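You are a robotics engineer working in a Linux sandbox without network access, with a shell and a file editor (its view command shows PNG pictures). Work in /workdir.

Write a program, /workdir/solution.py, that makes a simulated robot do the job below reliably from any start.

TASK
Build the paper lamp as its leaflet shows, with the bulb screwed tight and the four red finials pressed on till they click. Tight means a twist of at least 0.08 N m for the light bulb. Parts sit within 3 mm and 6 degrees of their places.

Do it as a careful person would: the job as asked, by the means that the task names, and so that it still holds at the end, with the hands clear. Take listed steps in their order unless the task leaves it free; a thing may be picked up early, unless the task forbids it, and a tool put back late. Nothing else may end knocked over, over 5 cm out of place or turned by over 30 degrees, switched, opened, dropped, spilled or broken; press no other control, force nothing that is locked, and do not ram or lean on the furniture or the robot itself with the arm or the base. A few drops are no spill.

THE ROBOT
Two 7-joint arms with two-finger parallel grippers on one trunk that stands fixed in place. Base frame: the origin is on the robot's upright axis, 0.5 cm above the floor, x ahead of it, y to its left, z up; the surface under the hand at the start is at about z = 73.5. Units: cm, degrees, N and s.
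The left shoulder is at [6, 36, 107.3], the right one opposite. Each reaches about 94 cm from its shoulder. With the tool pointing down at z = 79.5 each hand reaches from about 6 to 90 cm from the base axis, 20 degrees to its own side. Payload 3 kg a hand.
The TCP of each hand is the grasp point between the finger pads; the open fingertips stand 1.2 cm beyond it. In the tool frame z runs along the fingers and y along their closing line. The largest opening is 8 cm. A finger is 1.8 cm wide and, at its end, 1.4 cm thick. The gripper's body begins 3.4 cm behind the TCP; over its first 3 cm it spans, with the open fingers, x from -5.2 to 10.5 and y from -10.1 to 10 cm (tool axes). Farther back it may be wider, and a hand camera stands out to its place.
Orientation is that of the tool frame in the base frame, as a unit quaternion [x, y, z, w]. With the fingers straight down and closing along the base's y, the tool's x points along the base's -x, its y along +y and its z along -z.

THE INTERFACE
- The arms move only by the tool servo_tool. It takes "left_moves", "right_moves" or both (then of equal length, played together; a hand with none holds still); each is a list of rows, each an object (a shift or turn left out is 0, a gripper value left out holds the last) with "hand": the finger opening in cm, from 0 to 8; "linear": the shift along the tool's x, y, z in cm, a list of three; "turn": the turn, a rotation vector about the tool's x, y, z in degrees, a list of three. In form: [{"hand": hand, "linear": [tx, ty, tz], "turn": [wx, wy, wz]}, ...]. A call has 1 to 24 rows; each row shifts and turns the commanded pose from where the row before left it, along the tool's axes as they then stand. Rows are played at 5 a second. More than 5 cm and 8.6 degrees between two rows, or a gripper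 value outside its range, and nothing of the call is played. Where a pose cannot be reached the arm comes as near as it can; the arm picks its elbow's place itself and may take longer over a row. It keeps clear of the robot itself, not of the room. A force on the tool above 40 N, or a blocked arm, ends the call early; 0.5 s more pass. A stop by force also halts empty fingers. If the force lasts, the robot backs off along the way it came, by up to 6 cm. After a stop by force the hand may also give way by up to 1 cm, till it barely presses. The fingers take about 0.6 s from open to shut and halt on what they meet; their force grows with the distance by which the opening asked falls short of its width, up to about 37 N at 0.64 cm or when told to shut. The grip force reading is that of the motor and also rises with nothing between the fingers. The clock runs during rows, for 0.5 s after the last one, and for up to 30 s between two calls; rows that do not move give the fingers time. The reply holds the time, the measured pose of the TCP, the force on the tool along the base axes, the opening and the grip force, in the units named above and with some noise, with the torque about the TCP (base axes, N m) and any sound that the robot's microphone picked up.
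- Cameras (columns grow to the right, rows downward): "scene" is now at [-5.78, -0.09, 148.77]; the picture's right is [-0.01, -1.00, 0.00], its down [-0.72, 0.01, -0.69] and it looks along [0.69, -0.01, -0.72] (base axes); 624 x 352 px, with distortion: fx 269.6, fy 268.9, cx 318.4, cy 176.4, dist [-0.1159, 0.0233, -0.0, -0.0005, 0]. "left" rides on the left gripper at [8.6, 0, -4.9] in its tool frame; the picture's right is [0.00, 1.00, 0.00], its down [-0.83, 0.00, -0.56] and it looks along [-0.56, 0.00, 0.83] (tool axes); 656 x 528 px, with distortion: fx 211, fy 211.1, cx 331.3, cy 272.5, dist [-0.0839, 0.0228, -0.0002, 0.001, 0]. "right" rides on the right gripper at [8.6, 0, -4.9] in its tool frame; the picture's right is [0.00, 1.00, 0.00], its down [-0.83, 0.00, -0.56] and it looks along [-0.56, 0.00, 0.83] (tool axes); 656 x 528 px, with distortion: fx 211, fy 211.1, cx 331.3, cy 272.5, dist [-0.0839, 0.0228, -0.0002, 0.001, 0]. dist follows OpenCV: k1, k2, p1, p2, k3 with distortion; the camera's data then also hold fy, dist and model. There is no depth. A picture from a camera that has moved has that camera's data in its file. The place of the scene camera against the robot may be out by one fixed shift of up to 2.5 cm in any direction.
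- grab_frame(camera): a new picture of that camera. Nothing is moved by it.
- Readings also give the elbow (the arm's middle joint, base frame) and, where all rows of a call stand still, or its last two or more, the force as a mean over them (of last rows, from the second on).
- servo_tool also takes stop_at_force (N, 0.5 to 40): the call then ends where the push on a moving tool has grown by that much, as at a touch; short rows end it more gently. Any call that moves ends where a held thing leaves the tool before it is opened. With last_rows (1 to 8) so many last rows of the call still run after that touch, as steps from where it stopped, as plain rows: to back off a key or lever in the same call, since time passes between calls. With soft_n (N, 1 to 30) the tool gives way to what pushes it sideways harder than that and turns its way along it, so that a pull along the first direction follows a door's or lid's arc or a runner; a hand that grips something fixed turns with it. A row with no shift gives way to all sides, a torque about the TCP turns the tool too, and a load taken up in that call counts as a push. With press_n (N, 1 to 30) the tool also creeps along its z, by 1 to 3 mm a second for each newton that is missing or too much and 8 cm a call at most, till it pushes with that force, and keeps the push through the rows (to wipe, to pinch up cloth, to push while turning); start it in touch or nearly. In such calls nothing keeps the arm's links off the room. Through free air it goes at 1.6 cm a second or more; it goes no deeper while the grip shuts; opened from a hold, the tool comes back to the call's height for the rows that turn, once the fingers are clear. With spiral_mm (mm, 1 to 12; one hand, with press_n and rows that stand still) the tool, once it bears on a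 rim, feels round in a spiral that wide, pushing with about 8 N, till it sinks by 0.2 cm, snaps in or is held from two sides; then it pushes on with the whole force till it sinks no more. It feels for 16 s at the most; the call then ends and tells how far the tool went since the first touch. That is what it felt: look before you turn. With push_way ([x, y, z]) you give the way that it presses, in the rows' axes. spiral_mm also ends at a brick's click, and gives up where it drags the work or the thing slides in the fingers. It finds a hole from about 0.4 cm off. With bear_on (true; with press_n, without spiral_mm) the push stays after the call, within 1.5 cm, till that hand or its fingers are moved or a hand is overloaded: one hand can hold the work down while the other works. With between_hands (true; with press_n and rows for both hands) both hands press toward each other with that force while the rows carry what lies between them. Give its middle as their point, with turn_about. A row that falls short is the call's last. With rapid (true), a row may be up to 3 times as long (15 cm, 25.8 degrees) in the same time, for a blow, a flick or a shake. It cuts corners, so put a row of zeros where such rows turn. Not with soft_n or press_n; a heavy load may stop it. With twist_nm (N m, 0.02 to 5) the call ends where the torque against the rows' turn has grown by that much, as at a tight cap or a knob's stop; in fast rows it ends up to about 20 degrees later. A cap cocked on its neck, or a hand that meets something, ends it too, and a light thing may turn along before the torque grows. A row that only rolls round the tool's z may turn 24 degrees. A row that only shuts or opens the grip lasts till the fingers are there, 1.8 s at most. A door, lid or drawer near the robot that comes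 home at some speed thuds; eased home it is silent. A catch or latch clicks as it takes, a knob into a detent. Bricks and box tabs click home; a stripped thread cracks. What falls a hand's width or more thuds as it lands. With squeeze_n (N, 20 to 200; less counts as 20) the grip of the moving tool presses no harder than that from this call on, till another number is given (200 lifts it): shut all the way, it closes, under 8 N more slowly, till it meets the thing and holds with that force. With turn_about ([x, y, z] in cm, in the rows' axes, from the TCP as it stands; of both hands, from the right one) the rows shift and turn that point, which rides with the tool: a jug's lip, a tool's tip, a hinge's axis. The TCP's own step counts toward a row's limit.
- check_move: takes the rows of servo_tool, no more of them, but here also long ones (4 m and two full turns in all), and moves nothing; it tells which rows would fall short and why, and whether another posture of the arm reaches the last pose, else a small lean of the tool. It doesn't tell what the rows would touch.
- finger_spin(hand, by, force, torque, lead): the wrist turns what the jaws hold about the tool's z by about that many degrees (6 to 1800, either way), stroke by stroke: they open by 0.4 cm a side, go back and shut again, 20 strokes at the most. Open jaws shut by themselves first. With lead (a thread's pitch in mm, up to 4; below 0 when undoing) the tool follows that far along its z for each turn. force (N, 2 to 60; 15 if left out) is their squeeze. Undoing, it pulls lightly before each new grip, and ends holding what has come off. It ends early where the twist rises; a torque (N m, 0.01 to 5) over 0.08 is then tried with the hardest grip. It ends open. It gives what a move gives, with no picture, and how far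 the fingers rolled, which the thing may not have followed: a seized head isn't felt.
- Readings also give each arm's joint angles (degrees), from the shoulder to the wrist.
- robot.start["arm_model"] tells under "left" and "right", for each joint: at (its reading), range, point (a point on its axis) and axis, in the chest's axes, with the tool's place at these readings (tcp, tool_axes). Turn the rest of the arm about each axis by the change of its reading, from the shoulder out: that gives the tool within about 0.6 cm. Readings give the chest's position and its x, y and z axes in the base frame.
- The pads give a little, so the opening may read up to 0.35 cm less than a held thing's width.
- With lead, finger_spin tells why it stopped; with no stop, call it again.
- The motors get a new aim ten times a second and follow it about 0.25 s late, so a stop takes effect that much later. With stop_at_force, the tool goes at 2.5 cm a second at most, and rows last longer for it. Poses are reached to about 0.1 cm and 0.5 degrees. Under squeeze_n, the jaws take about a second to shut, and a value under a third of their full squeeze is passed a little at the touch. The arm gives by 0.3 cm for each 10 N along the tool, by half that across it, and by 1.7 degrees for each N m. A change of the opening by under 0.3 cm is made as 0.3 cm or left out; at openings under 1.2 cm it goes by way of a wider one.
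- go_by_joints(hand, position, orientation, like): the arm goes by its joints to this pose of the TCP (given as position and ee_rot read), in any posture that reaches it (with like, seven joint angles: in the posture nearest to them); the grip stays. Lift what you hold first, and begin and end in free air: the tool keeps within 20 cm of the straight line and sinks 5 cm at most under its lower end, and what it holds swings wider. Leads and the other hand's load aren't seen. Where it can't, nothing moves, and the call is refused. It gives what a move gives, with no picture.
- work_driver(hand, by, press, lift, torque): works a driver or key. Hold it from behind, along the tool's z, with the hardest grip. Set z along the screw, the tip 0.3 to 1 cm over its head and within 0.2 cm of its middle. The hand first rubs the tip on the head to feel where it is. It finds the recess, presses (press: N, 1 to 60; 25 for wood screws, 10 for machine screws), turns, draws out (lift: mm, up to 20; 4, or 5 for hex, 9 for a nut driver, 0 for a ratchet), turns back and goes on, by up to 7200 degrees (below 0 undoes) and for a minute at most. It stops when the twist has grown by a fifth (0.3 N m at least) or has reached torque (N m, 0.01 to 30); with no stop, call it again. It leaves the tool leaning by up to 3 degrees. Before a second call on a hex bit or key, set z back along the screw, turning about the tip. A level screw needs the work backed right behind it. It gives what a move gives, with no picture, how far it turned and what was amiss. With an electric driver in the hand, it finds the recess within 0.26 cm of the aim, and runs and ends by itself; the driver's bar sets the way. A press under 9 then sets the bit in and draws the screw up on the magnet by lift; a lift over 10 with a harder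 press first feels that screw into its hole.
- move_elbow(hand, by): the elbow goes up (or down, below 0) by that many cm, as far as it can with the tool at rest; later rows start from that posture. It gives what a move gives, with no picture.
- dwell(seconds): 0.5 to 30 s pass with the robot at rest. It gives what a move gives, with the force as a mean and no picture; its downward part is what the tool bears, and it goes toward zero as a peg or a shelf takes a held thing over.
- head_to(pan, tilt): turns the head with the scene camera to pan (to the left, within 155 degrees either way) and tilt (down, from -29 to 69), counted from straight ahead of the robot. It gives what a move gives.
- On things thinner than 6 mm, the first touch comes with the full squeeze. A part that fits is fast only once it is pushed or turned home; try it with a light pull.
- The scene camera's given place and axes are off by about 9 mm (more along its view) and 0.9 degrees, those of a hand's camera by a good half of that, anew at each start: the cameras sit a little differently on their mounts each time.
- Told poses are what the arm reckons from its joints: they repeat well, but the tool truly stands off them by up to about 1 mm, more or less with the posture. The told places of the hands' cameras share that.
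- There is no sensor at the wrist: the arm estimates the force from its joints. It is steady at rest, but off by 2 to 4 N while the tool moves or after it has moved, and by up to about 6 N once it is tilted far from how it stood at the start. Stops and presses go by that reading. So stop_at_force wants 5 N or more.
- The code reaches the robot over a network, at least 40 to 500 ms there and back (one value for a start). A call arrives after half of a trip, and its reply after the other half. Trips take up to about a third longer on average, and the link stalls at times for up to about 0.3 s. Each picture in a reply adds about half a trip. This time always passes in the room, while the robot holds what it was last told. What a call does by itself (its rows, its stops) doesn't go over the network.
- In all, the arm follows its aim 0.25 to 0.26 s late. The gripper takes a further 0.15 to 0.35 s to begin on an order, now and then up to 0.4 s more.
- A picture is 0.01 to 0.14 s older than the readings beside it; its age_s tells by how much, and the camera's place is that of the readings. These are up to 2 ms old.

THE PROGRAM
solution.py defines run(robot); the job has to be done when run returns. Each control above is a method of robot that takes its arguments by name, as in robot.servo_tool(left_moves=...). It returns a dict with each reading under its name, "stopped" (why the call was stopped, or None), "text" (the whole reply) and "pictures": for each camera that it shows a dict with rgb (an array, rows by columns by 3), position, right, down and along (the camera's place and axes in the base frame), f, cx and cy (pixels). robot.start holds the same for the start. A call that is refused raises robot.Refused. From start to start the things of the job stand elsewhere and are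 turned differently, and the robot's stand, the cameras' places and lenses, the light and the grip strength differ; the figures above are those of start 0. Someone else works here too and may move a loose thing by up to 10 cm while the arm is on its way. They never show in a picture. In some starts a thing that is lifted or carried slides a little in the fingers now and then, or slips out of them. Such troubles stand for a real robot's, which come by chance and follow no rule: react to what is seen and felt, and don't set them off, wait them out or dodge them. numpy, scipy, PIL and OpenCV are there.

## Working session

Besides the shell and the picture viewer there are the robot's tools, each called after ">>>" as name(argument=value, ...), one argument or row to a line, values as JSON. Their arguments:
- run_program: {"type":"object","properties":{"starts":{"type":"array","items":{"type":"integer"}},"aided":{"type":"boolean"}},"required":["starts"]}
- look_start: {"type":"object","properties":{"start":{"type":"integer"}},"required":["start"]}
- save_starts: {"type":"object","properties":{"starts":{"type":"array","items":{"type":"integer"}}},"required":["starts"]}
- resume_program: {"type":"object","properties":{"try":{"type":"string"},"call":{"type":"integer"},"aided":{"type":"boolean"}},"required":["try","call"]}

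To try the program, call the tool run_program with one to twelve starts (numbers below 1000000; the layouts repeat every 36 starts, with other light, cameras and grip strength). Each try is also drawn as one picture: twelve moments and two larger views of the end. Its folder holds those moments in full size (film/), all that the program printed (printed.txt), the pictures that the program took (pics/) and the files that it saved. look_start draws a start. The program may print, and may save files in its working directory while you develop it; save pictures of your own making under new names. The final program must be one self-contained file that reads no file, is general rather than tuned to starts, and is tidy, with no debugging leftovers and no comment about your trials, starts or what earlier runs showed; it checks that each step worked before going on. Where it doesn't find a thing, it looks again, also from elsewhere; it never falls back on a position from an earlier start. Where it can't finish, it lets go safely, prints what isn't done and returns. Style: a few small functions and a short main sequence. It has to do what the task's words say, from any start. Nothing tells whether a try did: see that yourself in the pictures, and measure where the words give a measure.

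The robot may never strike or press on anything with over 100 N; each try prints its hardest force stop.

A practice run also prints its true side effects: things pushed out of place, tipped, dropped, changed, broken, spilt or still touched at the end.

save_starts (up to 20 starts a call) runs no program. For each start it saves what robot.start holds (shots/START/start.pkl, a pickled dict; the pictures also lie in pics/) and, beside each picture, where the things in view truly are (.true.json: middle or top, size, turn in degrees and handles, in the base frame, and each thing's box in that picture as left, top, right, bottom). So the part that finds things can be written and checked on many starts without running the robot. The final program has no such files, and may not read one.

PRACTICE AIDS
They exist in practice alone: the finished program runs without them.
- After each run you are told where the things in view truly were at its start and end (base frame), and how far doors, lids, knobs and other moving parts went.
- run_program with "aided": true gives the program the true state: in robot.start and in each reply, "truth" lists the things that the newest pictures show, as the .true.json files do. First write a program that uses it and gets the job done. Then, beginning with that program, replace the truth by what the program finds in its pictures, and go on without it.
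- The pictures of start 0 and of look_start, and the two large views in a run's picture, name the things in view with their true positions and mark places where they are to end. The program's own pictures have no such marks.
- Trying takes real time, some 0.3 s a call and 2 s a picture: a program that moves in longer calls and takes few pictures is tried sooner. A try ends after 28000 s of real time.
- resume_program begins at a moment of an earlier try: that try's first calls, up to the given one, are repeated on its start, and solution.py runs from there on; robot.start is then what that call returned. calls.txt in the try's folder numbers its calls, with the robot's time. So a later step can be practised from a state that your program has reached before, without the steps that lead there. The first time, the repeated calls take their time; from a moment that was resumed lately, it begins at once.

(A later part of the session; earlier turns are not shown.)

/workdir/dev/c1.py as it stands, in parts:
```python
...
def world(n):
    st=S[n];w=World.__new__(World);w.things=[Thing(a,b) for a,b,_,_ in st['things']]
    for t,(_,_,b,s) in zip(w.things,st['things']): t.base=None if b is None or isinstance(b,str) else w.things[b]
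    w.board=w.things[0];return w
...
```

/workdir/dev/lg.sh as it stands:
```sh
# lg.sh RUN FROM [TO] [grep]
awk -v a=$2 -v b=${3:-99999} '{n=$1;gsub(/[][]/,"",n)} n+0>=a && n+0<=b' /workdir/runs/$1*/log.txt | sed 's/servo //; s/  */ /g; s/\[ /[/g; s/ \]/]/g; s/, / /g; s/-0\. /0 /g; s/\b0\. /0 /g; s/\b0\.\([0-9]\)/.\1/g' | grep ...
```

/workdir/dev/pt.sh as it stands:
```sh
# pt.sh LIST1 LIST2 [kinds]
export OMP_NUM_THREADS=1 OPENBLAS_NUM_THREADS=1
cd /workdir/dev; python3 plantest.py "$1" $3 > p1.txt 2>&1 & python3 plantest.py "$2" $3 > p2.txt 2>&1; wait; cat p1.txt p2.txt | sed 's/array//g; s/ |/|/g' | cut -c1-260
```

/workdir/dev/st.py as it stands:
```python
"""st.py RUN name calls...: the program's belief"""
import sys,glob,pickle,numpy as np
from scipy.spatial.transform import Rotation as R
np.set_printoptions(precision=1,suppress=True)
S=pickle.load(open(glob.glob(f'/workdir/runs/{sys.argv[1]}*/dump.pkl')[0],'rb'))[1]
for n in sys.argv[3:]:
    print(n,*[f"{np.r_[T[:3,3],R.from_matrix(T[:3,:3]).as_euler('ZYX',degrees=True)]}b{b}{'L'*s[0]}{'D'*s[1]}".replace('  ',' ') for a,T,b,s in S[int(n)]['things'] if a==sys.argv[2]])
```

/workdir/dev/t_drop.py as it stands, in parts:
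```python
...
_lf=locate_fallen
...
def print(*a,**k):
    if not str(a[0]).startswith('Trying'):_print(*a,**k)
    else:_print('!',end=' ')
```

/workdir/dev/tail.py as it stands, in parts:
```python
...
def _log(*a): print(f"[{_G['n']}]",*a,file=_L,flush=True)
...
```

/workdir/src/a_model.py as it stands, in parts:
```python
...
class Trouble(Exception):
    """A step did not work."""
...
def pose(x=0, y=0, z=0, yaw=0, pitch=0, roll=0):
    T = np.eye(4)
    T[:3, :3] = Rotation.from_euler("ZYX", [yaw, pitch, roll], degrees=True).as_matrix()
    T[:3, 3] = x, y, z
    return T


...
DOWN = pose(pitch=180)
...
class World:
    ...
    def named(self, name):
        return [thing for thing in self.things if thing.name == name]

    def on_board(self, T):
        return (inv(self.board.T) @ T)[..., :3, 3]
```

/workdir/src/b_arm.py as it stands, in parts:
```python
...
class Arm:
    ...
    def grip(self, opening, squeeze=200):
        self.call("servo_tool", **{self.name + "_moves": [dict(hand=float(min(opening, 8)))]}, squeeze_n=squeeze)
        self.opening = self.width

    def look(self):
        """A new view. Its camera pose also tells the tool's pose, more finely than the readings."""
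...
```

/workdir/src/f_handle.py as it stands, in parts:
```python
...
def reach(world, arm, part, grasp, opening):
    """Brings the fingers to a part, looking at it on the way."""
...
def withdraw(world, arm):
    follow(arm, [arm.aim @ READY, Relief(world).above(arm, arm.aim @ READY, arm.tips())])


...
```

```bash
cd /workdir; cat dev/t_drop.py; cat dev/t_p.py; cat dev/build.py; cat dev/tail.py | cut -c1-260
```

```text
# ---- practice harness: lets parts fall from the own fingers, to test the recovery
_D=dict(rng=None,due=False,count={},P=_DROPS)
_tr2=transfer
def transfer(world,st):
    if _D['rng'] is None:_D['rng']=np.random.default_rng(int(abs(world.plinth.T[:3,3].sum())*1e4))
    _D['due']=_D['rng'].random()<_D['P'].get(st.part.name,0) and not _D['count'].get(id(st.part));_D['world']=world
    _tr2(world,st)
_go=go
def go(world,arm,goal):
    if not(arm.load and _D['due']):return _go(world,arm,goal)
    _D['due']=False;_D['count'][id(arm.load)]=1;P=route(world,arm,goal);k=_D['rng'].integers(1,len(P)+1)
    if k>2:follow(arm,P[:k-2])
    rows=[]
    for i,T in enumerate((P+P[-1:]*3)[max(k-2,0):k+2]):
        c=inv(arm.aim)@T;f=min(1,4.8/(norm(c[:3,3])+1e-6),8.3/(norm(turn_of(c))+1e-6));arm.aim=between(arm.aim,T,f)
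        rows.append(dict(linear=(f*c[:3,3]).tolist(),turn=(f*turn_of(c)).tolist(),**(dict(hand=min(8,arm.opening+.7)) if i else {})))
    arm.robot.servo_tool(**{arm.name+'_moves':rows});_log('DROP',arm.load.name,world.on_board(arm.load.T));print('DROP',end=' ')
    arm.call('servo_tool',**{arm.name+'_moves':[dict(hand=0.)]})
_search=search
def search(world,thing):
    try:_search(world,thing)
    finally:
        tr=[t for k in list(_S)[::-1] if isinstance(k,tuple) and k[1]>_G['n']-9 for t in _S[k] if thing.name in t['name']]
        c=apply(thing.T,[[0,0,dict(finial=1.25,post=9.45,panel=7.45,frame=.7,bulb=3.29,plinth=2.58,board=0)[thing.name]]])[0]
        t=min(tr,key=lambda t:norm(t['centre']-c)) if tr else None
        _log('SEARCHED',thing.name,'LOST'*thing.lost,world.on_board(pose(*c)),f'tilt{np.degrees(np.arccos(thing.T[2,2].clip(-1,1))):.0f}',t and f"err {norm(t['centre']-c):.1f} true tilt {t['tilt']}")
_lf=locate_fallen
def locate_fallen(world,part,views):
    n=len(_F);r=_lf(world,part,views);del _F[n+1:];_log('LOCATE',f'#{n}',part.name,len(views),f'{r:.2f}');return r
_adv=advance
def advance(world,parts):
    try:_adv(world,parts)
    except Trouble as e:
        if 'no hand can bring' in str(e) or 'nowhere' in str(e):
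            for t in world.things:
                if t.lost:t.lost=False;t.done=True;_log('GIVEUP',t.name);print('GIVEUP',end=' ')
        else:raise
_print=print
def print(*a,**k):
    if not str(a[0]).startswith('Trying'):_print(*a,**k)
    else:_print('!',end=' ')
_DROPS=dict(bulb=.6,post=.5,frame=.6,finial=.5)
import sys,glob,pickle
s=''.join(open(f).read() for f in sorted(glob.glob('/workdir/src/[a-z]_*.py')))
if sys.argv[1:]!=['final']:
    R=None;a=sys.argv[1:]
    ex=[x for x in a if x.endswith('.py')];a=[x for x in a if x not in ex]
    if a:
        n=int(a[1]);R=pickle.dumps((n,pickle.load(open(f'/workdir/runs/{a[0]}/dump.pkl','rb'))[1][n]))
    s+=open('/workdir/dev/tail.py').read()+f'\n_RESUME={R!r}\n'+''.join(open(x).read() for x in ex)
open('/workdir/solution.py','w').write(s)
compile(s,'s','exec')


# ======================= development logging (not part of the program)
import pickle as _pk, traceback as _tb, time as _time
np.set_printoptions(precision=2, suppress=True, linewidth=220)
_L=open('log.txt','w');_F=[];_S={};_G=dict(n=0,pics=0,w=None,clock=0)
def _log(*a): print(f"[{_G['n']}]",*a,file=_L,flush=True)
def _xyz(T): return np.r_[T[:3,3],Rotation.from_matrix(T[:3,:3]).as_euler('ZYX',degrees=True)]
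class _Robot:
    def __init__(s,r): s.r=r;s.start=dict(r.start);s.Refused=r.Refused
    def __getattr__(s,name):
        def f(**k):
            if _G['w'] and _G['w'].plinth in _G['w'].things:_S[_G['n']]=_state(_G['w'])
            rep=getattr(s.r,name)(**k);_G['n']+=1;_G['clock']=rep.get('clock',_G['clock'])
            if name=='grab_frame':
                p=rep['pictures'][k['camera']];p['id']=_G['n'];cv2.imwrite(f"v{_G['n']}.jpg",np.asarray(p['rgb'])[...,::-1],[cv2.IMWRITE_JPEG_QUALITY,98,cv2.IMWRITE_JPEG_SAMPLING_FACTOR,0x111111])
                if 'truth' in rep:_S[('truth',_G['n'])]=rep['truth']
            else:
                h=k.get('hand') or ('left' if 'left_moves' in k else 'right')
                extra={a:b for a,b in rep.items() if not a.startswith(('left','right','chest','head','stopped')) and a not in('text','pictures','clock','truth','stopped')}
                _log(name[:5],h[0],f"t{_G['clock']:.0f}",len(k.get(h+'_moves',[])),k.get('stop_at_force',''),rep.get(h+'_position'),'F',rep.get(h+'_contact_force'),'w',rep.get(h+'_grip_width'),'j3',rep.get(h+'_joint angles',[0]*3)[2],(rep.get('stopped') or '')
            return rep
        return f
def _state(w):
    ix=lambda b:None if b is None else b.name if isinstance(b,Arm) else w.things.index(b)
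    return dict(things=[(t.name,t.local.copy(),ix(t.base),(t.lost,t.done)) for t in w.things],arms=[{k:v for k,v in vars(a).items() if k in('mount','told_mount','opening','parked')} for a in w.arms])
_fit=fit
def fit(world,thing,views,spread,*a,**k):
    T0=thing.T.copy();P=thing.pivot();others=[(t.name,t.T.copy(),t.base is thing) for t in world.things if t is not thing]
    vs=[dict(pic={x:y for x,y in v.picture.items() if x!='rgb'},T=v.tool,w=v.width,cam=v.arm.name,mount=v.arm.mount) for v in views]
    r=_fit(world,thing,views,spread,*a,**k)
    _F.append(dict(name=thing.name,T0=T0,T=thing.T.copy(),spread=spread,held=isinstance(thing.base,Arm),others=others,views=vs,r=r))
    _log(f'   fit#{len(_F)-1}',thing.name,'held'*isinstance(thing.base,Arm),len(views),f'{r:.2f}',_xyz(inv(P)@thing.T@inv(T0)@P))
    return r
_vi=View.__init__
def _v2(s,arm,p): _vi(s,arm,p);s.width=arm.width
View.__init__=_v2
_transfer=transfer
def transfer(world,st):
    _S[_G['n']]=_state(world);ln=lambda T:round(np.degrees(np.arccos(min(1,-T[2,2]))))
    m=f"{st.part.name[:4]}@{_G['n']}{st.arm.name[0]}{ln(st.part.T@st.grasp)}/{ln(st.place.T@st.grasp)}"+'*'*(not st.place.seated);_G['st']=st
    _log('=====',m,world.on_board(st.part.T),'->',world.on_board(st.place.T),'grasp',_xyz(st.grasp@DOWN).round(1))
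    _transfer(world,st)
_survey=survey
def survey(w):
    _G['w']=w
    if not _RESUME: return _survey(w)
    n,S=_pk.loads(_RESUME);_G['n']+=n
    w.things=[Thing(a,b) for a,b,_,_ in S['things']];A={a.name:a for a in w.arms}
    for t,(_,_,b,seat) in zip(w.things,S['things']): t.base=None if b is None else A.get(b) or w.things[b];t.lost,t.done=seat if isinstance(seat,tuple) else (False,seat is not None)
    w.board,w.plinth=w.named('board')[0],w.named('plinth')[0]
    for a,d in zip(w.arms,S['arms']): vars(a).update(d);a.load=next((t for t in w.things if t.base is a),None)
class Trouble(Exception):
    def __init__(s,m): super().__init__(m);_log('TROUBLE',m,[f.name for f in _tb.extract_stack()[-6:-1]])
_run=run
def run(robot):
    r=_Robot(robot);t0=_time.process_time()
    if _RESUME: r.start['pictures']={h:r.grab_frame(camera=h)['pictures'][h] for h in('left','right')}
    try: _run(r)
    except Exception as e: _log(_tb.format_exc());print('\nEXC',repr(e)[:200],[f'{f.name}:{f.lineno}' for f in _tb.extract_tb(e.__traceback__)][-4:])
    print(f"END calls {_G['n']} clock {_G['clock']:.0f} cpu {_time.process_time()-t0:.0f}")
    _pk.dump((_F,_S),open('dump.pkl','wb'))
```

```bash
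cd /workdir; SMOKE=1 timeout 560 sh dev/pt.sh "[2]" "[3]" 2>&1 | tail -8 | cut -c1-300
```

```text
2|bu l37/40|po l0 l10 l0 l0|pa r10 r0 r0 r0|fr l0|fi l0 r10 r0 r25|| ey42 j26 d0.4 n44 lim7:4 58s
3|bu r6s20* r46/30|po l10 l0 l0 l0|pa l10 r20 r10 l0 r10|fr l0|fi l10 r35 r5|| ey40 j28 d0.5 n81 65s
```

```bash
cd /workdir; python3 - <<'E'
import re
p='dev/t_drop.py';s=open(p).read()
s=s.replace("if 'no hand can bring' in str(e) or 'nowhere' in str(e):","if ('no hand can bring' in str(e) and world.mishaps>=4) or 'nowhere' in str(e):\n            world.mishaps=0")
# move search logging into tail
i=s.index('_search=search');j=s.index('_adv=advance')
blk=s[i:j];s=s[:i]+s[j:]
open(p,'w').write(s)
p='dev/tail.py';t=open(p).read()
blk=blk.replace("n=len(_F);r=_lf(world,part,views);del _F[n+1:]","n=len(_F);_G['q']=1;r=_lf(world,part,views);_G['q']=0;del _F[n+1:]")
t=t.replace("    _log(f'   fit#","    if not _G.get('q'):_log(f'   fit#")
t=t.replace("_survey=survey",blk+"""_slide=slide
def slide(world,st):
    _log('===== SLIDE',st.part.name,st.arm.name,world.on_board(pose(*st.part.middle)),'->',world.on_board(pose(*st.place.middle)));_slide(world,st)
_survey=survey""")
t=t.replace("np.set_printoptions","import warnings as _w;_w.filterwarnings('ignore',message='Gimbal')\nnp.set_printoptions")
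open(p,'w').write(t)
E
python3 dev/build.py dev/t_p.py dev/t_drop.py; cat dev/ev.py
```

```text
"""ev.py RUN [start...]: notable events of a batch"""
import sys,glob,re
for d in sorted(glob.glob(f'/workdir/runs/{sys.argv[1]}_*'),key=lambda d:int(d.split('start')[1])):
    s=d.split('start')[1]
    if sys.argv[2:] and s not in sys.argv[2:]:continue
    o=[];cur=None;n=0
    def flush():
        if n>1:o.append(f'{cur}x{n}')
    for l in open(d+'/log.txt'):
        c=l.split()[0] if l.strip() else ''
        if '=====' in l: flush();cur=l.split()[2];n=0
        if re.search(r'servo . t\d+ \d+ 5 \[',l):n+=1
        m=re.search(r"'heard': '([^']*)'",l)
        if m:o.append(f'{c}{m[1]}' if m[1]!='snap' else 'snap'+l.split()[5].split('[')[0])
        m=re.search(r'(\w+) leant on something, up to (\d+)',l)
        if m:o.append(f'{c}LEANT {m[1]}{m[2]}')
        if 'TROUBLE' in l or 'SEARCHED' in l or 'GIVEUP' in l:o.append('\n   '+re.sub(r' +',' ',l.strip().split("['")[0]))
        m=re.search(r'j3 \S+ (.*)',l)
        if m and m[1].strip() and 'F as' not in m[1] and not m[1].strip().startswith(('{','gap')) and 'twist' not in m[1]:o.append(f'{c}{m[1][:30]}')
        m=re.search(r'fit#(\d+) (\w+) (held)? ?(\d+) ([\d.]+) \[(.*)\]',l)
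        if m and cur and (m[3] or int(m[4])==1 or m[2]=='plinth'):
            v=[abs(float(x)) for x in m[6].split()]
            if (float(m[5])<.4 or m[3] and (max(v[:3])>.35 or max(v[3:])>6)) and (not o or not o[-1].startswith(c)):o.append(f"{c}#{m[1]}{m[2][:3]}{'H'*bool(m[3])}{m[5][1:]}"+(f"({max(v[:3]):.1f},{max(v[3:]):.0f})" if m[3] else ''))
    flush();print(s+':',*o)
```

>>> run_program(
  starts=[166,167,169,171,172,173],
  aided=true,
)

```text
start 166: the program ran to its end; ended at 1310 s after 722 calls; force stops 0; side effects: none; picture: runs/036_start166/film.png
truly, at the start (base frame, cm): lamp plinth middle [49.3, 2.2, 76.7], turned -84.0 degrees; grooved post middle [53.2, 35.8, 83.6], turned -84.0 degrees; grooved post middle [53.8, 29.6, 83.6], turned 6.0 degrees; grooved post middle [54.5, 23.5, 83.6], turned 6.0 degrees; grooved post middle [55.2, 17.3, 83.6], turned -84.0 degrees; paper panel middle [53.0, -14.3, 81.5], turned -174.0 degrees; paper panel middle [53.6, -19.8, 81.5], turned -174.0 degrees; paper panel middle [54.2, -25.4, 81.5], turned -174.0 degrees; paper panel middle [54.8, -31.0, 81.5], turned -174.0 degrees; top frame middle [37.7, 38.5, 74.8], turned -109.0 degrees; light bulb middle [32.8, 6.5, 75.6], turned 156.0 degrees; red finial middle [43.1, -32.5, 75.3], turned 146.0 degrees; red finial middle [35.3, -8.2, 75.3], turned 94.0 degrees; red finial middle [35.9, -4.3, 75.3], turned 76.0 degrees; red finial middle [36.6, -24.9, 75.3], turned -6.0 degrees; paper lamp leaflet middle [76.7, 6.5, 86.5], turned -95.0 degrees
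truly, at the end (base frame, cm): lamp plinth middle [49.2, 2.1, 76.7], turned -84.0 degrees; grooved post middle [42.4, 7.7, 85.3], turned -84.0 degrees; grooved post middle [43.7, -4.7, 85.3], turned 5.0 degrees; grooved post middle [54.8, 8.9, 85.3], turned -174.0 degrees; grooved post middle [56.0, -3.4, 85.3], turned 96.0 degrees; paper panel middle [55.4, 2.7, 84.8], turned 96.0 degrees; paper panel middle [49.9, -4.0, 84.8], turned -174.0 degrees; paper panel middle [48.7, 8.3, 84.8], turned -174.0 degrees; paper panel middle [43.1, 1.5, 84.8], turned -84.0 degrees; top frame middle [49.2, 2.1, 93.1], turned -174.0 degrees; red finial middle [42.5, 7.7, 95.2], turned -124.0 degrees; red finial middle [54.8, 8.9, 95.1], turned -56.0 degrees; red finial middle [56.0, -3.4, 95.1], turned -160.0 degrees; red finial middle [43.7, -4.7, 95.1], turned -97.0 degrees; folded yellow t-shirt middle [53.0, -59.7, 76.3], turned -83.0 degrees; folded yellow t-shirt middle [53.3, -59.2, 74.2], turned -85.0 degrees
DROP DROP ! ! The lamp is built.
END calls 722 clock 1310 cpu 126

start 167: the program ran to its end; ended at 5518 s after 2356 calls; force stops 0; side effects: none; picture: runs/036_start167/film.png
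truly, at the start (base frame, cm): lamp plinth middle [55.1, 4.9, 77.7], turned 3.0 degrees; grooved post middle [67.6, 40.7, 84.6], turned -85.0 degrees; grooved post middle [68.1, 34.6, 84.6], turned 5.0 degrees; grooved post middle [68.6, 28.4, 84.6], turned 5.0 degrees; grooved post middle [69.1, 22.2, 84.6], turned -85.0 degrees; paper panel middle [66.1, -9.3, 82.5], turned -175.0 degrees; paper panel middle [66.6, -14.9, 82.5], turned -175.0 degrees; paper panel middle [67.0, -20.5, 82.5], turned -175.0 degrees; paper panel middle [67.5, -26.0, 82.5], turned -175.0 degrees; top frame middle [47.1, 40.5, 75.8], turned 164.0 degrees; light bulb middle [52.9, 16.4, 76.6], turned 23.0 degrees; red finial middle [45.0, -15.7, 76.3], turned 70.0 degrees; red finial middle [43.0, -1.4, 76.3], turned -84.0 degrees; red finial middle [59.5, -33.2, 75.4], turned -80.0 degrees; blue work board middle [58.8, 6.9, 75.4], turned -85.0 degrees; paper lamp leaflet middle [86.5, 15.3, 87.4], turned -84.0 degrees
truly, at the end (base frame, cm): lamp plinth middle [55.0, 5.0, 77.7], turned 3.0 degrees; grooved post middle [48.2, 11.3, 86.4], turned -87.0 degrees; grooved post middle [49.0, -1.5, 86.3], turned 3.0 degrees; grooved post middle [60.9, 11.8, 86.3], turned -177.0 degrees; grooved post middle [61.5, -0.9, 86.3], turned 93.0 degrees; paper panel middle [61.2, 5.4, 85.8], turned 93.0 degrees; paper panel middle [55.3, -1.2, 85.8], turned -177.0 degrees; paper panel middle [54.6, 11.5, 85.8], turned -178.0 degrees; paper panel middle [48.7, 4.7, 85.8], turned -86.0 degrees; top frame middle [46.8, 11.1, 88.8], turned 80.0 degrees; red finial middle [61.5, -0.9, 96.0], turned 38.0 degrees; red finial middle [48.9, -1.5, 96.1], turned 163.0 degrees; red finial middle [57.9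, -13.0, 76.2], turned -174.0 degrees; red finial middle [60.8, 12.2, 96.1], turned 56.0 degrees; folded yellow t-shirt middle [64.9, -54.7, 77.2], turned -84.0 degrees; folded yellow t-shirt middle [65.2, -54.2, 75.2], turned -87.0 degrees
DROP ! DROP ! ! ! ! GIVEUP DROP ! ! GIVEUP ! DROP ! ! ! GIVEUP ! GIVEUP ! GIVEUP ! GIVEUP DROP ! ! ! ! GIVEUP GIVEUP The lamp is built.
END calls 2356 clock 5518 cpu 854

start 169: the program ran to its end; ended at 2012 s after 1033 calls; force stops 0; side effects: an knob on the floor; picture: runs/036_start169/film.png
truly, at the start (base frame, cm): lamp plinth middle [65.8, 11.2, 78.5], turned -78.0 degrees; grooved post middle [66.4, 45.0, 85.4], turned -78.0 degrees; grooved post middle [67.6, 38.9, 85.4], turned 12.0 degrees; grooved post middle [68.9, 32.9, 85.4], turned 12.0 degrees; grooved post middle [70.2, 26.8, 85.4], turned -78.0 degrees; paper panel middle [71.2, -4.8, 83.3], turned -168.0 degrees; paper panel middle [72.4, -10.3, 83.3], turned -168.0 degrees; paper panel middle [73.5, -15.8, 83.3], turned -168.0 degrees; paper panel middle [74.7, -21.3, 83.3], turned -168.0 degrees; top frame middle [50.7, 46.7, 76.5], turned -100.0 degrees; light bulb middle [49.8, 16.6, 77.3], turned 102.0 degrees; red finial middle [70.3, -25.5, 77.1], turned 9.0 degrees; red finial middle [47.7, -1.0, 77.1], turned 136.0 degrees; red finial middle [50.3, 2.9, 77.1], turned -120.0 degrees; red finial middle [51.0, -3.6, 77.1], turned -69.0 degrees; blue work board middle [61.9, 10.4, 76.2], turned -78.0 degrees
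truly, at the end (base frame, cm): lamp plinth middle [65.8, 11.2, 78.5], turned -78.0 degrees; grooved post middle [58.4, 16.0, 87.1], turned -78.0 degrees; grooved post middle [61.0, 3.8, 87.1], turned 11.0 degrees; grooved post middle [70.6, 18.5, 87.1], turned -169.0 degrees; grooved post middle [73.1, 6.4, 87.1], turned 101.0 degrees; paper panel middle [71.9, 12.4, 86.6], turned 102.0 degrees; paper panel middle [64.5, 17.3, 86.6], turned -168.0 degrees; paper panel middle [59.7, 10.0, 86.6], turned -78.0 degrees; top frame middle [65.8, 11.2, 94.8], turned -168.0 degrees; red finial middle [58.5, 16.0, 96.9], turned -59.0 degrees; red finial middle [73.1, 6.4, 96.8], turned -74.0 degrees; red finial middle [70.6, 18.5, 96.8], turned 140.0 degrees; folded yellow t-shirt middle [75.7, -50.0, 78.0], turned -77.0 degrees; folded yellow t-shirt middle [75.9, -49.5, 75.9], turned -79.0 degrees
DROP ! DROP ! ! ! DROP ! DROP ! DROP ! GIVEUP DROP ! The lamp is built.
END calls 1033 clock 2012 cpu 349

start 171: the program ran to its end; ended at 2074 s after 1069 calls; force stops 1, the hardest at 40 N; side effects: none; picture: runs/036_start171/film.png
truly, at the start (base frame, cm): lamp plinth middle [68.2, -7.2, 76.6], turned 91.0 degrees; grooved post middle [82.0, 25.5, 83.5], turned -99.0 degrees; grooved post middle [81.0, 19.3, 83.5], turned -9.0 degrees; grooved post middle [79.9, 13.2, 83.5], turned -9.0 degrees; grooved post middle [78.9, 7.1, 83.5], turned -99.0 degrees; paper panel middle [68.4, -22.7, 81.4], turned 171.0 degrees; paper panel middle [67.5, -28.3, 81.4], turned 171.0 degrees; paper panel middle [66.6, -33.8, 81.4], turned 171.0 degrees; paper panel middle [65.7, -39.3, 81.4], turned 171.0 degrees; top frame middle [64.5, 21.3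, 74.6], turned 12.0 degrees; light bulb middle [54.6, 5.5, 75.4], turned -105.0 degrees; red finial middle [46.8, -27.8, 75.2], turned -173.0 degrees; red finial middle [52.5, 0.2, 75.2], turned 141.0 degrees; red finial middle [47.8, -14.3, 75.2], turned 94.0 degrees; red finial middle [53.9, -11.7, 75.2], turned 151.0 degrees; blue work board middle [65.2, -5.2, 74.3], turned -99.0 degrees
truly, at the end (base frame, cm): lamp plinth middle [68.1, -7.3, 76.6], turned 91.0 degrees; grooved post middle [74.2, -1.0, 85.2], turned -179.0 degrees; grooved post middle [74.4, -13.4, 85.2], turned 90.0 degrees; grooved post middle [90.3, 31.0, 74.2], turned -9.0 degrees; grooved post middle [78.5, -16.4, 77.0], turned -68.0 degrees; paper panel middle [74.3, -7.2, 84.7], turned -89.0 degrees; paper panel middle [68.1, -13.5, 84.7], turned -179.0 degrees; paper panel middle [68.0, -1.1, 84.7], turned -179.0 degrees; paper panel middle [49.7, -7.3, 75.0], turned -79.0 degrees; top frame middle [68.1, -7.2, 92.9], turned -89.0 degrees; light bulb middle [68.1, -7.3, 80.9], turned -67.0 degrees; red finial middle [46.8, -27.8, 75.2], turned -173.0 degrees; red finial middle [74.4, -13.4, 94.9], turned 179.0 degrees; red finial middle [47.9, -14.9, 75.2], turned 95.0 degrees; folded yellow t-shirt middle [56.3, -66.5, 76.1], turned -98.0 degrees; folded yellow t-shirt middle [56.6, -66.1, 74.0], turned -101.0 degrees
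DROP ! DROP ! DROP ! ! ! ! ! GIVEUP ! ! ! ! GIVEUP ! ! ! ! ! GIVEUP ! ! ! ! ! ! ! ! ! ! ! ! Stopping: the fingers met something by the finial. Not done: finial.
END calls 1069 clock 2074 cpu 421

start 172: the program ran to its end; ended at 3550 s after 1522 calls; force stops 1, the hardest at 43 N; side effects: an post on the floor; picture: runs/036_start172/film.png
truly, at the start (base frame, cm): lamp plinth middle [47.2, 5.1, 77.2], turned 8.0 degrees; grooved post middle [61.6, 42.5, 84.1], turned -77.0 degrees; grooved post middle [62.9, 36.5, 84.1], turned 13.0 degrees; grooved post middle [64.3, 30.4, 84.1], turned 13.0 degrees; grooved post middle [65.6, 24.4, 84.1], turned -77.0 degrees; paper panel middle [67.1, -7.2, 82.0], turned -167.0 degrees; paper panel middle [68.3, -12.7, 82.0], turned -167.0 degrees; paper panel middle [69.5, -18.2, 82.0], turned -167.0 degrees; paper panel middle [70.8, -23.6, 82.0], turned -167.0 degrees; top frame middle [49.0, 39.8, 75.3], turned -176.0 degrees; light bulb middle [57.7, 21.4, 76.1], turned -117.0 degrees; red finial middle [53.9, -6.9, 75.8], turned 129.0 degrees; red finial middle [59.2, 8.7, 75.8], turned 55.0 degrees; red finial middle [58.8, -20.7, 75.8], turned -5.0 degrees; blue work board middle [57.6, 7.8, 74.9], turned -77.0 degrees; paper lamp leaflet middle [89.4, 10.9, 87.0], turned -83.0 degrees
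truly, at the end (base frame, cm): lamp plinth middle [47.0, 4.8, 77.2], turned 7.0 degrees; grooved post middle [41.5, -2.1, 85.8], turned 7.0 degrees; grooved post middle [52.1, 12.1, 85.9], turned -173.0 degrees; grooved post middle [53.7, -0.6, 85.9], turned 97.0 degrees; paper panel middle [53.0, 5.6, 85.3], turned -83.0 degrees; paper panel middle [50.2, -19.3, 74.9], turned -21.0 degrees; paper panel middle [47.6, -1.3, 85.4], turned 7.0 degrees; paper panel middle [39.4, 15.4, 77.2], turned 7.0 degrees; top frame middle [51.6, 11.8, 87.0], turned -142.0 degrees; light bulb middle [47.0, 4.8, 81.5], turned -88.0 degrees; red finial middle [53.9, -6.9, 75.8], turned 130.0 degrees; red finial middle [76.3, -25.8, 75.8], turned 102.0 degrees; red finial middle [59.2, 8.7, 75.8], turned 55.0 degrees; red finial middle [63.5, -26.8, 75.7], turned -91.0 degrees; folded yellow t-shirt middle [72.2, -52.3, 76.8], turned -76.0 degrees; folded yellow t-shirt middle [72.4, -51.9, 74.7], turned -79.0 degrees
DROP ! DROP ! DROP ! DROP ! GIVEUP ! ! ! ! ! ! ! ! GIVEUP ! DROP ! GIVEUP ! ! ! ! GIVEUP ! ! ! ! GIVEUP ! ! ! ! ! ! ! ! Stopping: the fingers met something by the finial. Not done: finial.
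END calls 1522 clock 3550 cpu 3538

start 173: the program ran to its end; ended at 1767 s after 1022 calls; force stops 2, the hardest at 40 N; side effects: none; picture: runs/036_start173/film.png
truly, at the start (base frame, cm): lamp plinth middle [51.2, -3.5, 77.6], turned 79.0 degrees; grooved post middle [75.6, 27.1, 84.5], turned -95.0 degrees; grooved post middle [75.1, 20.9, 84.5], turned -5.0 degrees; grooved post middle [74.6, 14.7, 84.5], turned -5.0 degrees; grooved post middle [74.1, 8.6, 84.5], turned -95.0 degrees; paper panel middle [66.1, -22.0, 82.4], turned 175.0 degrees; paper panel middle [65.6, -27.6, 82.4], turned 175.0 degrees; paper panel middle [65.2, -33.2, 82.4], turned 175.0 degrees; paper panel middle [64.7, -38.8, 82.4], turned 175.0 degrees; top frame middle [56.5, 28.0, 75.6], turned -152.0 degrees; light bulb middle [65.5, 10.6, 76.4], turned 69.0 degrees; red finial middle [71.6, -1.3, 76.2], turned -130.0 degrees; red finial middle [64.5, -41.7, 76.2], turned 163.0 degrees; red finial middle [42.6, -34.6, 76.2], turned -172.0 degrees; red finial middle [69.8, -42.7, 76.2], turned -126.0 degrees; blue work board middle [61.5, -4.8, 75.3], turned -95.0 degrees
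truly, at the end (base frame, cm): lamp plinth middle [51.2, -3.5, 77.6], turned 79.0 degrees; grooved post middle [43.9, -8.3, 86.2], turned -11.0 degrees; grooved post middle [46.3, 3.8, 86.2], turned -101.0 degrees; grooved post middle [56.1, -10.7, 86.2], turned 79.0 degrees; grooved post middle [58.5, 1.5, 86.2], turned 169.0 degrees; paper panel middle [57.2, -4.6, 85.7], turned -101.0 degrees; paper panel middle [69.8, -11.2, 75.2], turned 171.0 degrees; paper panel middle [52.3, 2.6, 85.7], turned 169.0 degrees; paper panel middle [50.1, -9.5, 85.7], turned -11.0 degrees; top frame middle [51.1, -3.5, 93.9], turned -101.0 degrees; light bulb middle [51.2, -3.5, 81.9], turned -48.0 degrees; red finial middle [58.4, 1.4, 95.9], turned 74.0 degrees; red finial middle [46.3, 3.8, 96.0], turned -113.0 degrees; red finial middle [56.1, -10.7, 95.9], turned 87.0 degrees; red finial middle [43.9, -8.3, 96.0], turned -101.0 degrees; folded yellow t-shirt middle [57.6, -66.6, 77.1], turned -93.0 degrees
DROP ! ! DROP ! ! ! ! ! ! GIVEUP The lamp is built.
END calls 1022 clock 1768 cpu 227
```

```bash
cd /workdir; for s in 166 167 169; do echo "== $s"; sh dev/lg.sh 036_start$s 0 9999 "DROP|SEARCHED|GIVEUP|SLIDE|TROUBLE|leant" | sed "s/\['.*//" | head -32; done
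```

```text
== 166
[157] DROP post [9.35 9.62 4.67]
[221] DROP post [7.15 26.42 3.67]
[223] TROUBLE the post is not in the left hand 
[240] SEARCHED post [2.62 10.25 3.87] tilt69 err .1 true tilt 70
[305] SEARCHED post [-3.57 20.74 1.14] tilt90 err .1 true tilt 90
[349] SEARCHED post [11.44 32.98 9.75] tilt0 err .2 true tilt 0
[530] TROUBLE the finial is not where it was 
[552] SEARCHED finial [-10.1 4. 1.25] tilt0 err .1 true tilt 0
== 167
[219] DROP post [9.58 24.25 4.02]
[221] TROUBLE the post is not in the left hand 
[236] SEARCHED post [-2.51 12.29 2.98] tilt77 err .1 true tilt 76
[283] SEARCHED post [-2.65 19.75 1.1] tilt90 err .1 true tilt 90
[338] SEARCHED post [11.5 14.3 9.62] tilt0 err .2 true tilt 0
[532] DROP frame [-12.04 6.84 24.68]
[534] TROUBLE the frame is not in the left hand 
[548] SEARCHED frame [-2.9 -2.81 .71] tilt0 err 17.7 true tilt 74
[548] TROUBLE no hand can bring a frame to its seat 
[564] SEARCHED frame [-2.91 -2.82 .71] tilt0 err 17.5 true tilt 74
[564] TROUBLE no hand can bring a frame to its seat 
[582] SEARCHED frame [-2.89 -2.86 .72] tilt2 err 17.5 true tilt 73
[582] TROUBLE no hand can bring a frame to its seat 
[600] SEARCHED frame [-2.87 -2.84 .73] tilt2 err 17.5 true tilt 73
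[600] TROUBLE no hand can bring a frame to its seat 
[600] GIVEUP frame
[615] DROP finial [-4.39 -10.74 24.17]
[617] TROUBLE the finial is not in the left hand 
[641] SEARCHED finial [-.78 -20.42 1.09] tilt90 err .1 true tilt 90
[699] TROUBLE the plinth is not where it was 
[857] TROUBLE a plinth is nowhere to be seen 
[857] SEARCHED plinth LOST [-3.96 -1.76 2.56] tilt0 err .1 true tilt 0
[857] GIVEUP plinth
[1001] TROUBLE the finial does not go in 
[1017] DROP finial [-.97 5.73 23.85]
[1019] TROUBLE the finial is not in the right hand 
[1059] SEARCHED finial [.51 5.09 19.58] tilt0 err .1 true tilt 4
[1237] TROUBLE the finial does not go in 
[1257] TROUBLE the plinth is not where it was 
[1420] TROUBLE a plinth is nowhere to be seen 
[1420] SEARCHED plinth LOST [-3.86 -1.79 2.67] tilt0 err .1 true tilt 0
[1420] GIVEUP plinth
== 169
[184] DROP post [-3.36 .47 6.1]
[186] TROUBLE the post is not in the left hand 
[214] SEARCHED post [-2.21 -6.27 11.22] tilt0 err .0 true tilt 0
[234] DROP post [2.1 15.83 4.37]
[236] TROUBLE the post is not in the left hand 
[267] SEARCHED post [-3.29 4.41 4.44] tilt90 err .1 true tilt 90
[267] ===== SLIDE post left [-3.24 4.95 4.44] -> [-7.24 5.09 4.44]
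[277] TROUBLE no hand can bring a post to its seat 
[290] SEARCHED post [-9.39 4. 1.19] tilt90 err .1 true tilt 90
[350] SEARCHED post [-8.22 19.7 1.17] tilt90 err .1 true tilt 90
[358] TROUBLE the post is not where it was 
[373] SEARCHED post [-9.5 16.91 1.19] tilt90 err .1 true tilt 90
[442] SEARCHED post [11.49 26.8 9.71] tilt0 err .1 true tilt 0
[609] DROP frame [-4.29 35.06 5.1]
[611] TROUBLE the frame is not in the left hand 
[628] SEARCHED frame [-5.06 28.84 .71] tilt0 err .1 true tilt 0
[672] DROP finial [-18.73 2.37 18.07]
[674] TROUBLE the finial is not in the left hand 
[689] SEARCHED finial [-15.2 -4.11 1.3] tilt0 err .0 true tilt 0
[785] DROP finial [-9.68 -6.75 19.35]
[787] TROUBLE the finial is not in the left hand 
[949] TROUBLE a finial is nowhere to be seen 
[949] SEARCHED finial LOST [-2.19 -6.24 22.93] tilt0 err 12.5 true tilt 0
[949] GIVEUP finial
[970] DROP finial [-.85 -33.04 5.32]
[972] TROUBLE the finial is not in the right hand 
[990] SEARCHED finial [-5.09 -22.48 1.32] tilt0 err .1 true tilt 0
```

```bash
cd /workdir; for s in 171 172 173; do echo "== $s"; sh dev/lg.sh 036_start$s 0 9999 "DROP|SEARCHED|GIVEUP|SLIDE|TROUBLE|leant" | sed "s/\['.*//" | head -24; done
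```

```text
== 171
[82] DROP bulb [-10.61 6.22 2.82]
[84] TROUBLE the bulb is not in the right hand 
[111] SEARCHED bulb [-10.94 6.6 1.57] tilt77 err .2 true tilt 76
[175] DROP post [14.85 -.38 4.77]
[177] TROUBLE the post is not in the right hand 
[198] SEARCHED post [14.84 -8.81 3.03] tilt103 err .2 true tilt 103
[248] DROP post [10.01 18.25 2.94]
[250] TROUBLE the post is not in the left hand 
[275] SEARCHED post [18.2 25.45 .29] tilt90 err .1 true tilt 90
[307] TROUBLE no hand can bring a post to its seat 
[336] SEARCHED post [14.85 -8.85 3.] tilt103 err .2 true tilt 103
[336] TROUBLE no hand can bring a post to its seat 
[360] SEARCHED post [14.83 -8.8 2.98] tilt103 err .2 true tilt 103
[360] TROUBLE no hand can bring a post to its seat 
[383] SEARCHED post [14.83 -8.81 3.01] tilt103 err .2 true tilt 103
[383] TROUBLE no hand can bring a post to its seat 
[406] SEARCHED post [14.84 -8.83 3.03] tilt103 err .2 true tilt 103
[406] TROUBLE no hand can bring a post to its seat 
[406] GIVEUP post
[406] ===== SLIDE post left [18.2 24.9 .29] -> [18.13 16.9 .29]
[425] TROUBLE no hand can bring a post to its seat 
[447] SEARCHED post [18.16 17.6 .29] tilt90 err .1 true tilt 90
[447] ===== SLIDE post left [18.16 17.05 .29] -> [18.55 21.03 .29]
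[461] TROUBLE no hand can bring a post to its seat 
== 172
[121] DROP bulb [-3.11 -2.62 6.17]
[123] TROUBLE the bulb is not in the left hand 
[141] SEARCHED bulb [9.3 -7.14 1.58] tilt77 err .2 true tilt 76
[237] DROP post [4.33 13.33 4.48]
[239] TROUBLE the post is not in the left hand 
[293] SEARCHED post [3.3 12.64 9.54] tilt0 err .2 true tilt 0
[333] DROP post [1.04 18.13 3.17]
[335] TROUBLE the post is not in the left hand 
[353] SEARCHED post [-14.3 6.57 4.31] tilt90 err .2 true tilt 90
[403] SEARCHED post [-10.83 -28.34 1.14] tilt90 err .0 true tilt 90
[448] SEARCHED post [-10.77 -26.4 1.2] tilt90 err .1 true tilt 90
[490] SEARCHED post [-17.47 -6.12 11.33] tilt0 err .1 true tilt 0
[507] DROP post [-9.55 14.58 4.98]
[509] TROUBLE the post is not in the left hand 
[650] TROUBLE a post is nowhere to be seen 
[650] SEARCHED post LOST [-16.39 6.37 13.62] tilt0 err 6.2 true tilt 43
[650] GIVEUP post
[733] TROUBLE the right hand was stopped on its way 
[735] TROUBLE the right hand was stopped on its way 
[748] TROUBLE the right hand was stopped on its way 
[763] TROUBLE the panel is not where it was 
[783] SEARCHED panel [-14.86 -24.89 .33] tilt90 err .1 true tilt 90
[842] ===== SLIDE panel left [-14.86 -24.89 .33] -> [-13.32 -21.2 .33]
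[860] TROUBLE no hand can bring a panel to its seat 
== 173
[80] SEARCHED finial [6.13 -36.39 1.22] tilt0 err .1 true tilt 0
[94] DROP finial [9.79 4.49 4.05]
[96] TROUBLE the finial is not in the right hand 
[124] SEARCHED finial [8.68 4.64 1.17] tilt0 err .1 true tilt 0
[291] TROUBLE the post is not in the left hand 
[313] SEARCHED post [11.49 20.57 9.51] tilt0 err .0 true tilt 0
[383] DROP post [5.83 14.95 20.51]
[385] TROUBLE the post is not in the left hand 
[400] SEARCHED post [-2.86 -.64 4.52] tilt88 err .2 true tilt 90
[448] SEARCHED post [-13.36 -26.25 1.17] tilt90 err .1 true tilt 90
[523] SEARCHED post [11.47 14.25 9.52] tilt0 err .1 true tilt 0
[592] TROUBLE the panel is not in the right hand 
[607] SEARCHED panel [4.18 -11.15 1.38] tilt83 err .1 true tilt 97
[666] ===== SLIDE panel right [4.18 -11.15 1.38] -> [7.27 -8.62 1.38]
[679] TROUBLE no hand can bring a panel to its seat 
[705] SEARCHED panel [4.93 -10.55 1.31] tilt83 err .1 true tilt 97
[705] ===== SLIDE panel right [4.93 -10.55 1.31] -> [10.14 -4.49 1.31]
[720] TROUBLE no hand can bring a panel to its seat 
[745] SEARCHED panel [6.03 -8.96 1.15] tilt83 err .1 true tilt 97
[745] ===== SLIDE panel right [6.03 -8.96 1.15] -> [8.86 -1.48 1.15]
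[760] TROUBLE no hand can bring a panel to its seat 
[785] SEARCHED panel [7.13 -7.53 1.01] tilt83 err .1 true tilt 97
[785] ===== SLIDE panel right [7.13 -7.53 1.01] -> [10.62 -5.57 1.01]
[796] TROUBLE no hand can bring a panel to its seat 
```

```bash
cd /workdir; sh dev/lg.sh 036_start173 584 592; sh dev/lg.sh 036_start173 666 679 | tail -12; sh dev/lg.sh 036_start173 712 720 | tail -8; ls runs/036_start173/v6[0-9][0-9].jpg runs/036_start173/v7[0-4][0-9].jpg | xargs -n1 basename | tr '\n' ' '; cat dev/mont.py
```

```text
[584] fit#180 panel 1 .70 [-.38 -.02 -.02 -.34 0 .67]
[585] r t1056 2 [65.58 -27.97 91.9] F [1.8 -1.4 -2.0] w 1.51 j3 .2 {'stops so far': '1 the hardest at 40 N'} 
[586] fit#181 panel 1 .72 [-.03 -.03 -.02 .03 0 .03]
[587] r t1059 9 7 [65.56 -27.89 88.98] F [1.9 .4 -1.3] w 1.51 j3 .3 {'stops so far': '1 the hardest at 40 N'} 
[588] r t1060 1 [65.56 -27.89 88.99] F [2.0 .2 -.9] w .59 j3 .3 {'stops so far': '1 the hardest at 40 N'} 
[589] r t1061 2 [65.56 -27.9 91.56] F [.9 .5 -1.3] w .59 j3 .3 {'stops so far': '1 the hardest at 40 N'} 
[590] fit#182 panel held 1 .73 [-.03 .02 .01 .08 .07 -.09]
[591] r t1063 12 [61.44 -22.8 98.98] F [2.0 -2.2 -2.2] w .0 j3 2.2 row 6 (right): the held thin {'stops so far': '1 the hardest at 40 N'} 
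[592] r t1064 1 [61.45 -22.83 98.96] F [-.6 -2.0 -2.1] w 1.51 j3 2.2 {'stops so far': '1 the hardest at 40 N'} 
[592] TROUBLE the panel is not in the right hand ['follow' 'move' 'play' 'call' 'check_load']
[669] r t1201 15 [59.98 -10.9 97.62] F [.0 -.3 -2.1] w .0 j3 -3.2 {'stops so far': '1 the hardest at 40 N'} 
[670] r t1204 15 [64.22 -10.08 96.36] F [1.2 -1.1 -2.0] w .0 j3 -9.5 {'stops so far': '1 the hardest at 40 N'} 
[671] go_by r t1205 0 [64.29 -10.05 96.43] F [.5 -1.7 -.6] w .0 j3 -.1 {'stops so far': '1 the hardest at 40 N'} 
[672] r t1209 15 [64.9 -18.17 81.53] F [.2 -.7 -1.4] w .0 j3 -3.5 {'stops so far': '1 the hardest at 40 N'} 
[673] fit#200 panel 1 .91 [.06 .02 -.02 .01 0 -.44]
[674] r t1210 2 [65.01 -18.13 81.62] F [-.5 -.4 -1.9] w .0 j3 -3.8 {'stops so far': '1 the hardest at 40 N'} 
[675] fit#201 panel 1 .91 [-.01 -.01 0 -.02 0 -.09]
[676] r t1213 10 7 [65.03 -16.74 79.19] F [1.6 -1.3 -.9] w .0 j3 -2.4 {'stops so far': '1 the hardest at 40 N'} 
[677] r t1215 19 5 [65.09 -16.75 78.3] F [2.0 .1 .0] w .0 j3 -2.1 row 7 (right): F as was aske {'stops so far': '1 the hardest at 40 N'} 
[678] r t1217 7 [68.29 -14.56 77.98] F [-3.7 -1.9 7.0] w .0 j3 -2.3 {'stops so far': '1 the hardest at 40 N'} 
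[679] r t1218 3 [68.29 -15.88 80.08] F [.9 -1.1 -3.0] w .0 j3 -3.1 {'stops so far': '1 the hardest at 40 N'} 
[679] TROUBLE no hand can bring a panel to its seat ['run' 'run' 'install' 'advance' 'advance']
[714] fit#203 panel 1 .90 [.02 -.04 -.02 -.03 0 .2]
[715] r t1283 2 [63.5 -23.11 82.19] F [.5 .3 -1.8] w .0 j3 1.2 {'stops so far': '1 the hardest at 40 N'} 
[716] fit#204 panel 1 .90 [.02 -.02 0 .03 0 .05]
[717] r t1286 9 7 [63.56 -21.86 79.8] F [1.8 -1.3 .5] w .0 j3 2.4 {'stops so far': '1 the hardest at 40 N'} 
[718] r t1288 19 5 [63.55 -21.86 78.59] F [3.0 -1.1 -.5] w .0 j3 2.8 row 9 (right): F as was aske {'stops so far': '1 the hardest at 40 N'} 
[719] r t1291 13 [69.2 -16.08 78.21] F [-.7 -1.9 3.8] w .0 j3 2.0 {'stops so far': '1 the hardest at 40 N'} 
[720] r t1293 3 [69.17 -17.46 80.86] F [.4 -1.3 -1.3] w .0 j3 1.2 {'stops so far': '1 the hardest at 40 N'} 
[720] TROUBLE no hand can bring a panel to its seat ['run' 'run' 'install' 'advance' 'advance']
v601.jpg v607.jpg v611.jpg v613.jpg v617.jpg v622.jpg v624.jpg v626.jpg v632.jpg v635.jpg v641.jpg v643.jpg v647.jpg v653.jpg v655.jpg v657.jpg v663.jpg v666.jpg v673.jpg v675.jpg v685.jpg v689.jpg v694.jpg v705.jpg v714.jpg v716.jpg v726.jpg v730.jpg v734.jpg v745.jpg import sys,cv2,numpy as np,glob
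def mont(ims,cols=3,out='/workdir/dev/m.png',scale=1):
    ims=[cv2.resize(i,None,fx=scale,fy=scale,interpolation=cv2.INTER_CUBIC if scale>1 else cv2.INTER_AREA) for i in ims]
    h=max(i.shape[0] for i in ims);w=max(i.shape[1] for i in ims)
    rows=(len(ims)+cols-1)//cols
    W=np.zeros((rows*h,cols*w,3),np.uint8)
    for k,i in enumerate(ims): W[k//cols*h:k//cols*h+i.shape[0],k%cols*w:k%cols*w+i.shape[1]]=i
    cv2.imwrite(out,W)
if __name__=='__main__':
    fs=sys.argv[3:]
    ims=[]
    for f in fs:
        i=cv2.imread(f); cv2.putText(i,f.split('/')[-1],(3,14),0,.5,(0,255,255)); ims.append(i)
    mont(ims,int(sys.argv[1]),scale=float(sys.argv[2]))
```

```bash
cd /workdir/runs/036_start173; python3 ../../dev/mont.py 2 0.9 v601.jpg v675.jpg v716.jpg v745.jpg
```

```text
(no output)
```

View /workdir/dev/m.png

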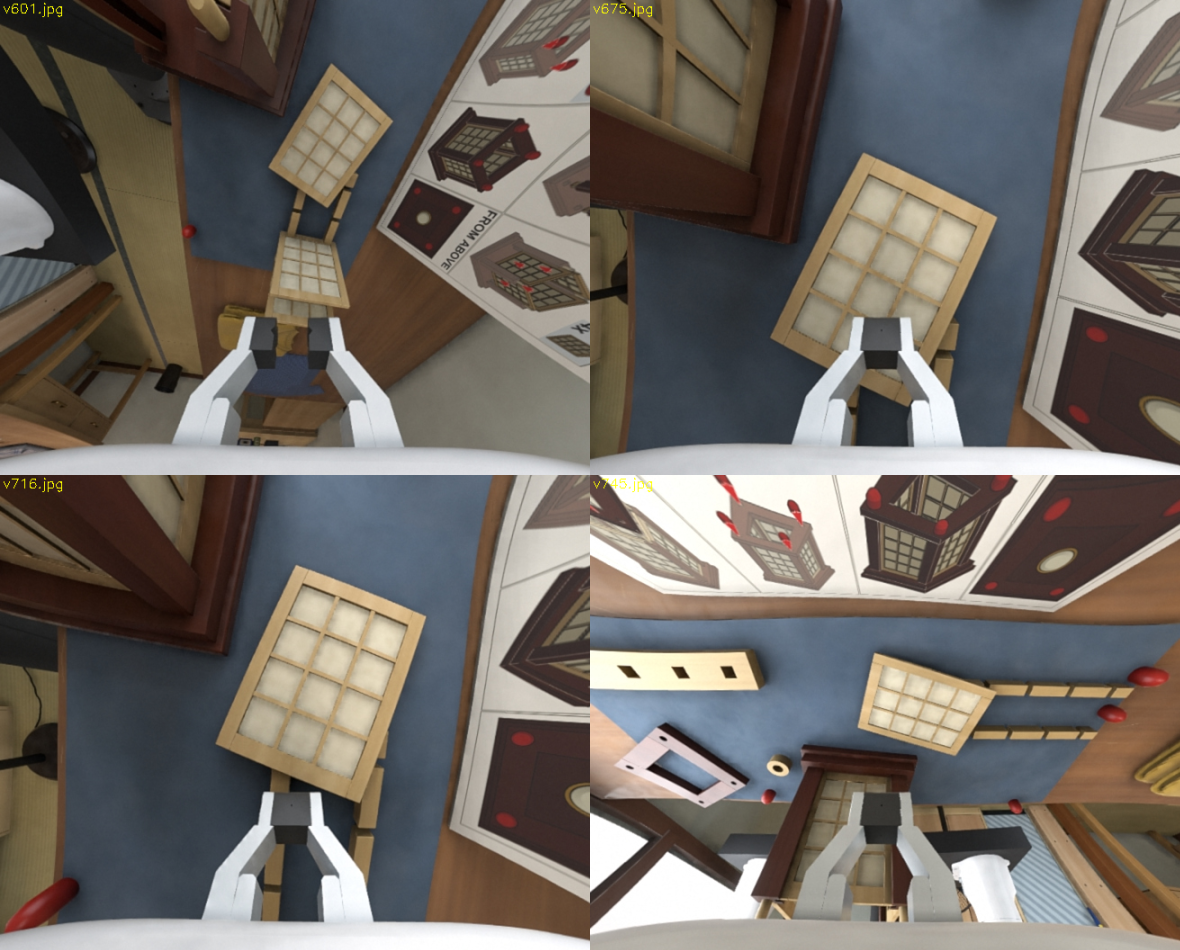

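```bash
cd /workdir; sh dev/lg.sh 036_start166 0 100 "=====" | head -2; cat > dev/t_x.py <<'E'
def install(world,name):
    arm=world.arms[1];part=world.named('panel')[3]
    for x,z in (0,14.1),(0,12.3),(1.45,12.3):
        g=pose(x,0,z)@DOWN
        reach(world,arm,part,g,1.6);arm.grip(0,20);print(x,z,arm.width);arm.look();arm.grip(1.6);withdraw(world,arm)
    raise Trouble('end')
E
python3 dev/st.py 036_start166 panel 66 70 72 2>&1 | tail -3 | cut -c1-200
```

```text
[54] ===== bulb@54r27/50 [-14.63 7.61 .77] -> [3.99 -.01 4.48] grasp [-.2 0 4.9 0 -50. 0.]
66 [ 6. -16.5 -0.  -0.2  0.  1.9]b0 [ 6. -22.1 -0.  -0.1 -0.  1.8]b0 [ 6. -27.7  0.  0.2  0.  2. ]b0 [ 6. -33.3 -0.  -0.1  0.  2. ]b0
70 [ 6. -16.5 -0.  -0.2  0.  1.9]b0 [ 6. -22.1 -0.  -0.1 -0.  1.8]b0 [ 6. -27.7  0.  0.2  0.  2. ]b0 [ 6. -33.3 -0.  -0.1  0.  2. ]b0
72 [ 6. -16.5 -0.  -0.2  0.  1.9]b0 [ 6. -22.1 -0.  -0.1 -0.  1.8]b0 [ 6. -27.7  0.  0.2  0.  2. ]b0 [ 6. -33.3 -0.  -0.1  0.  2. ]b0
```

```bash
cd /workdir; python3 dev/build.py 036_start166 54 dev/t_x.py
```

```text
(no output)
```

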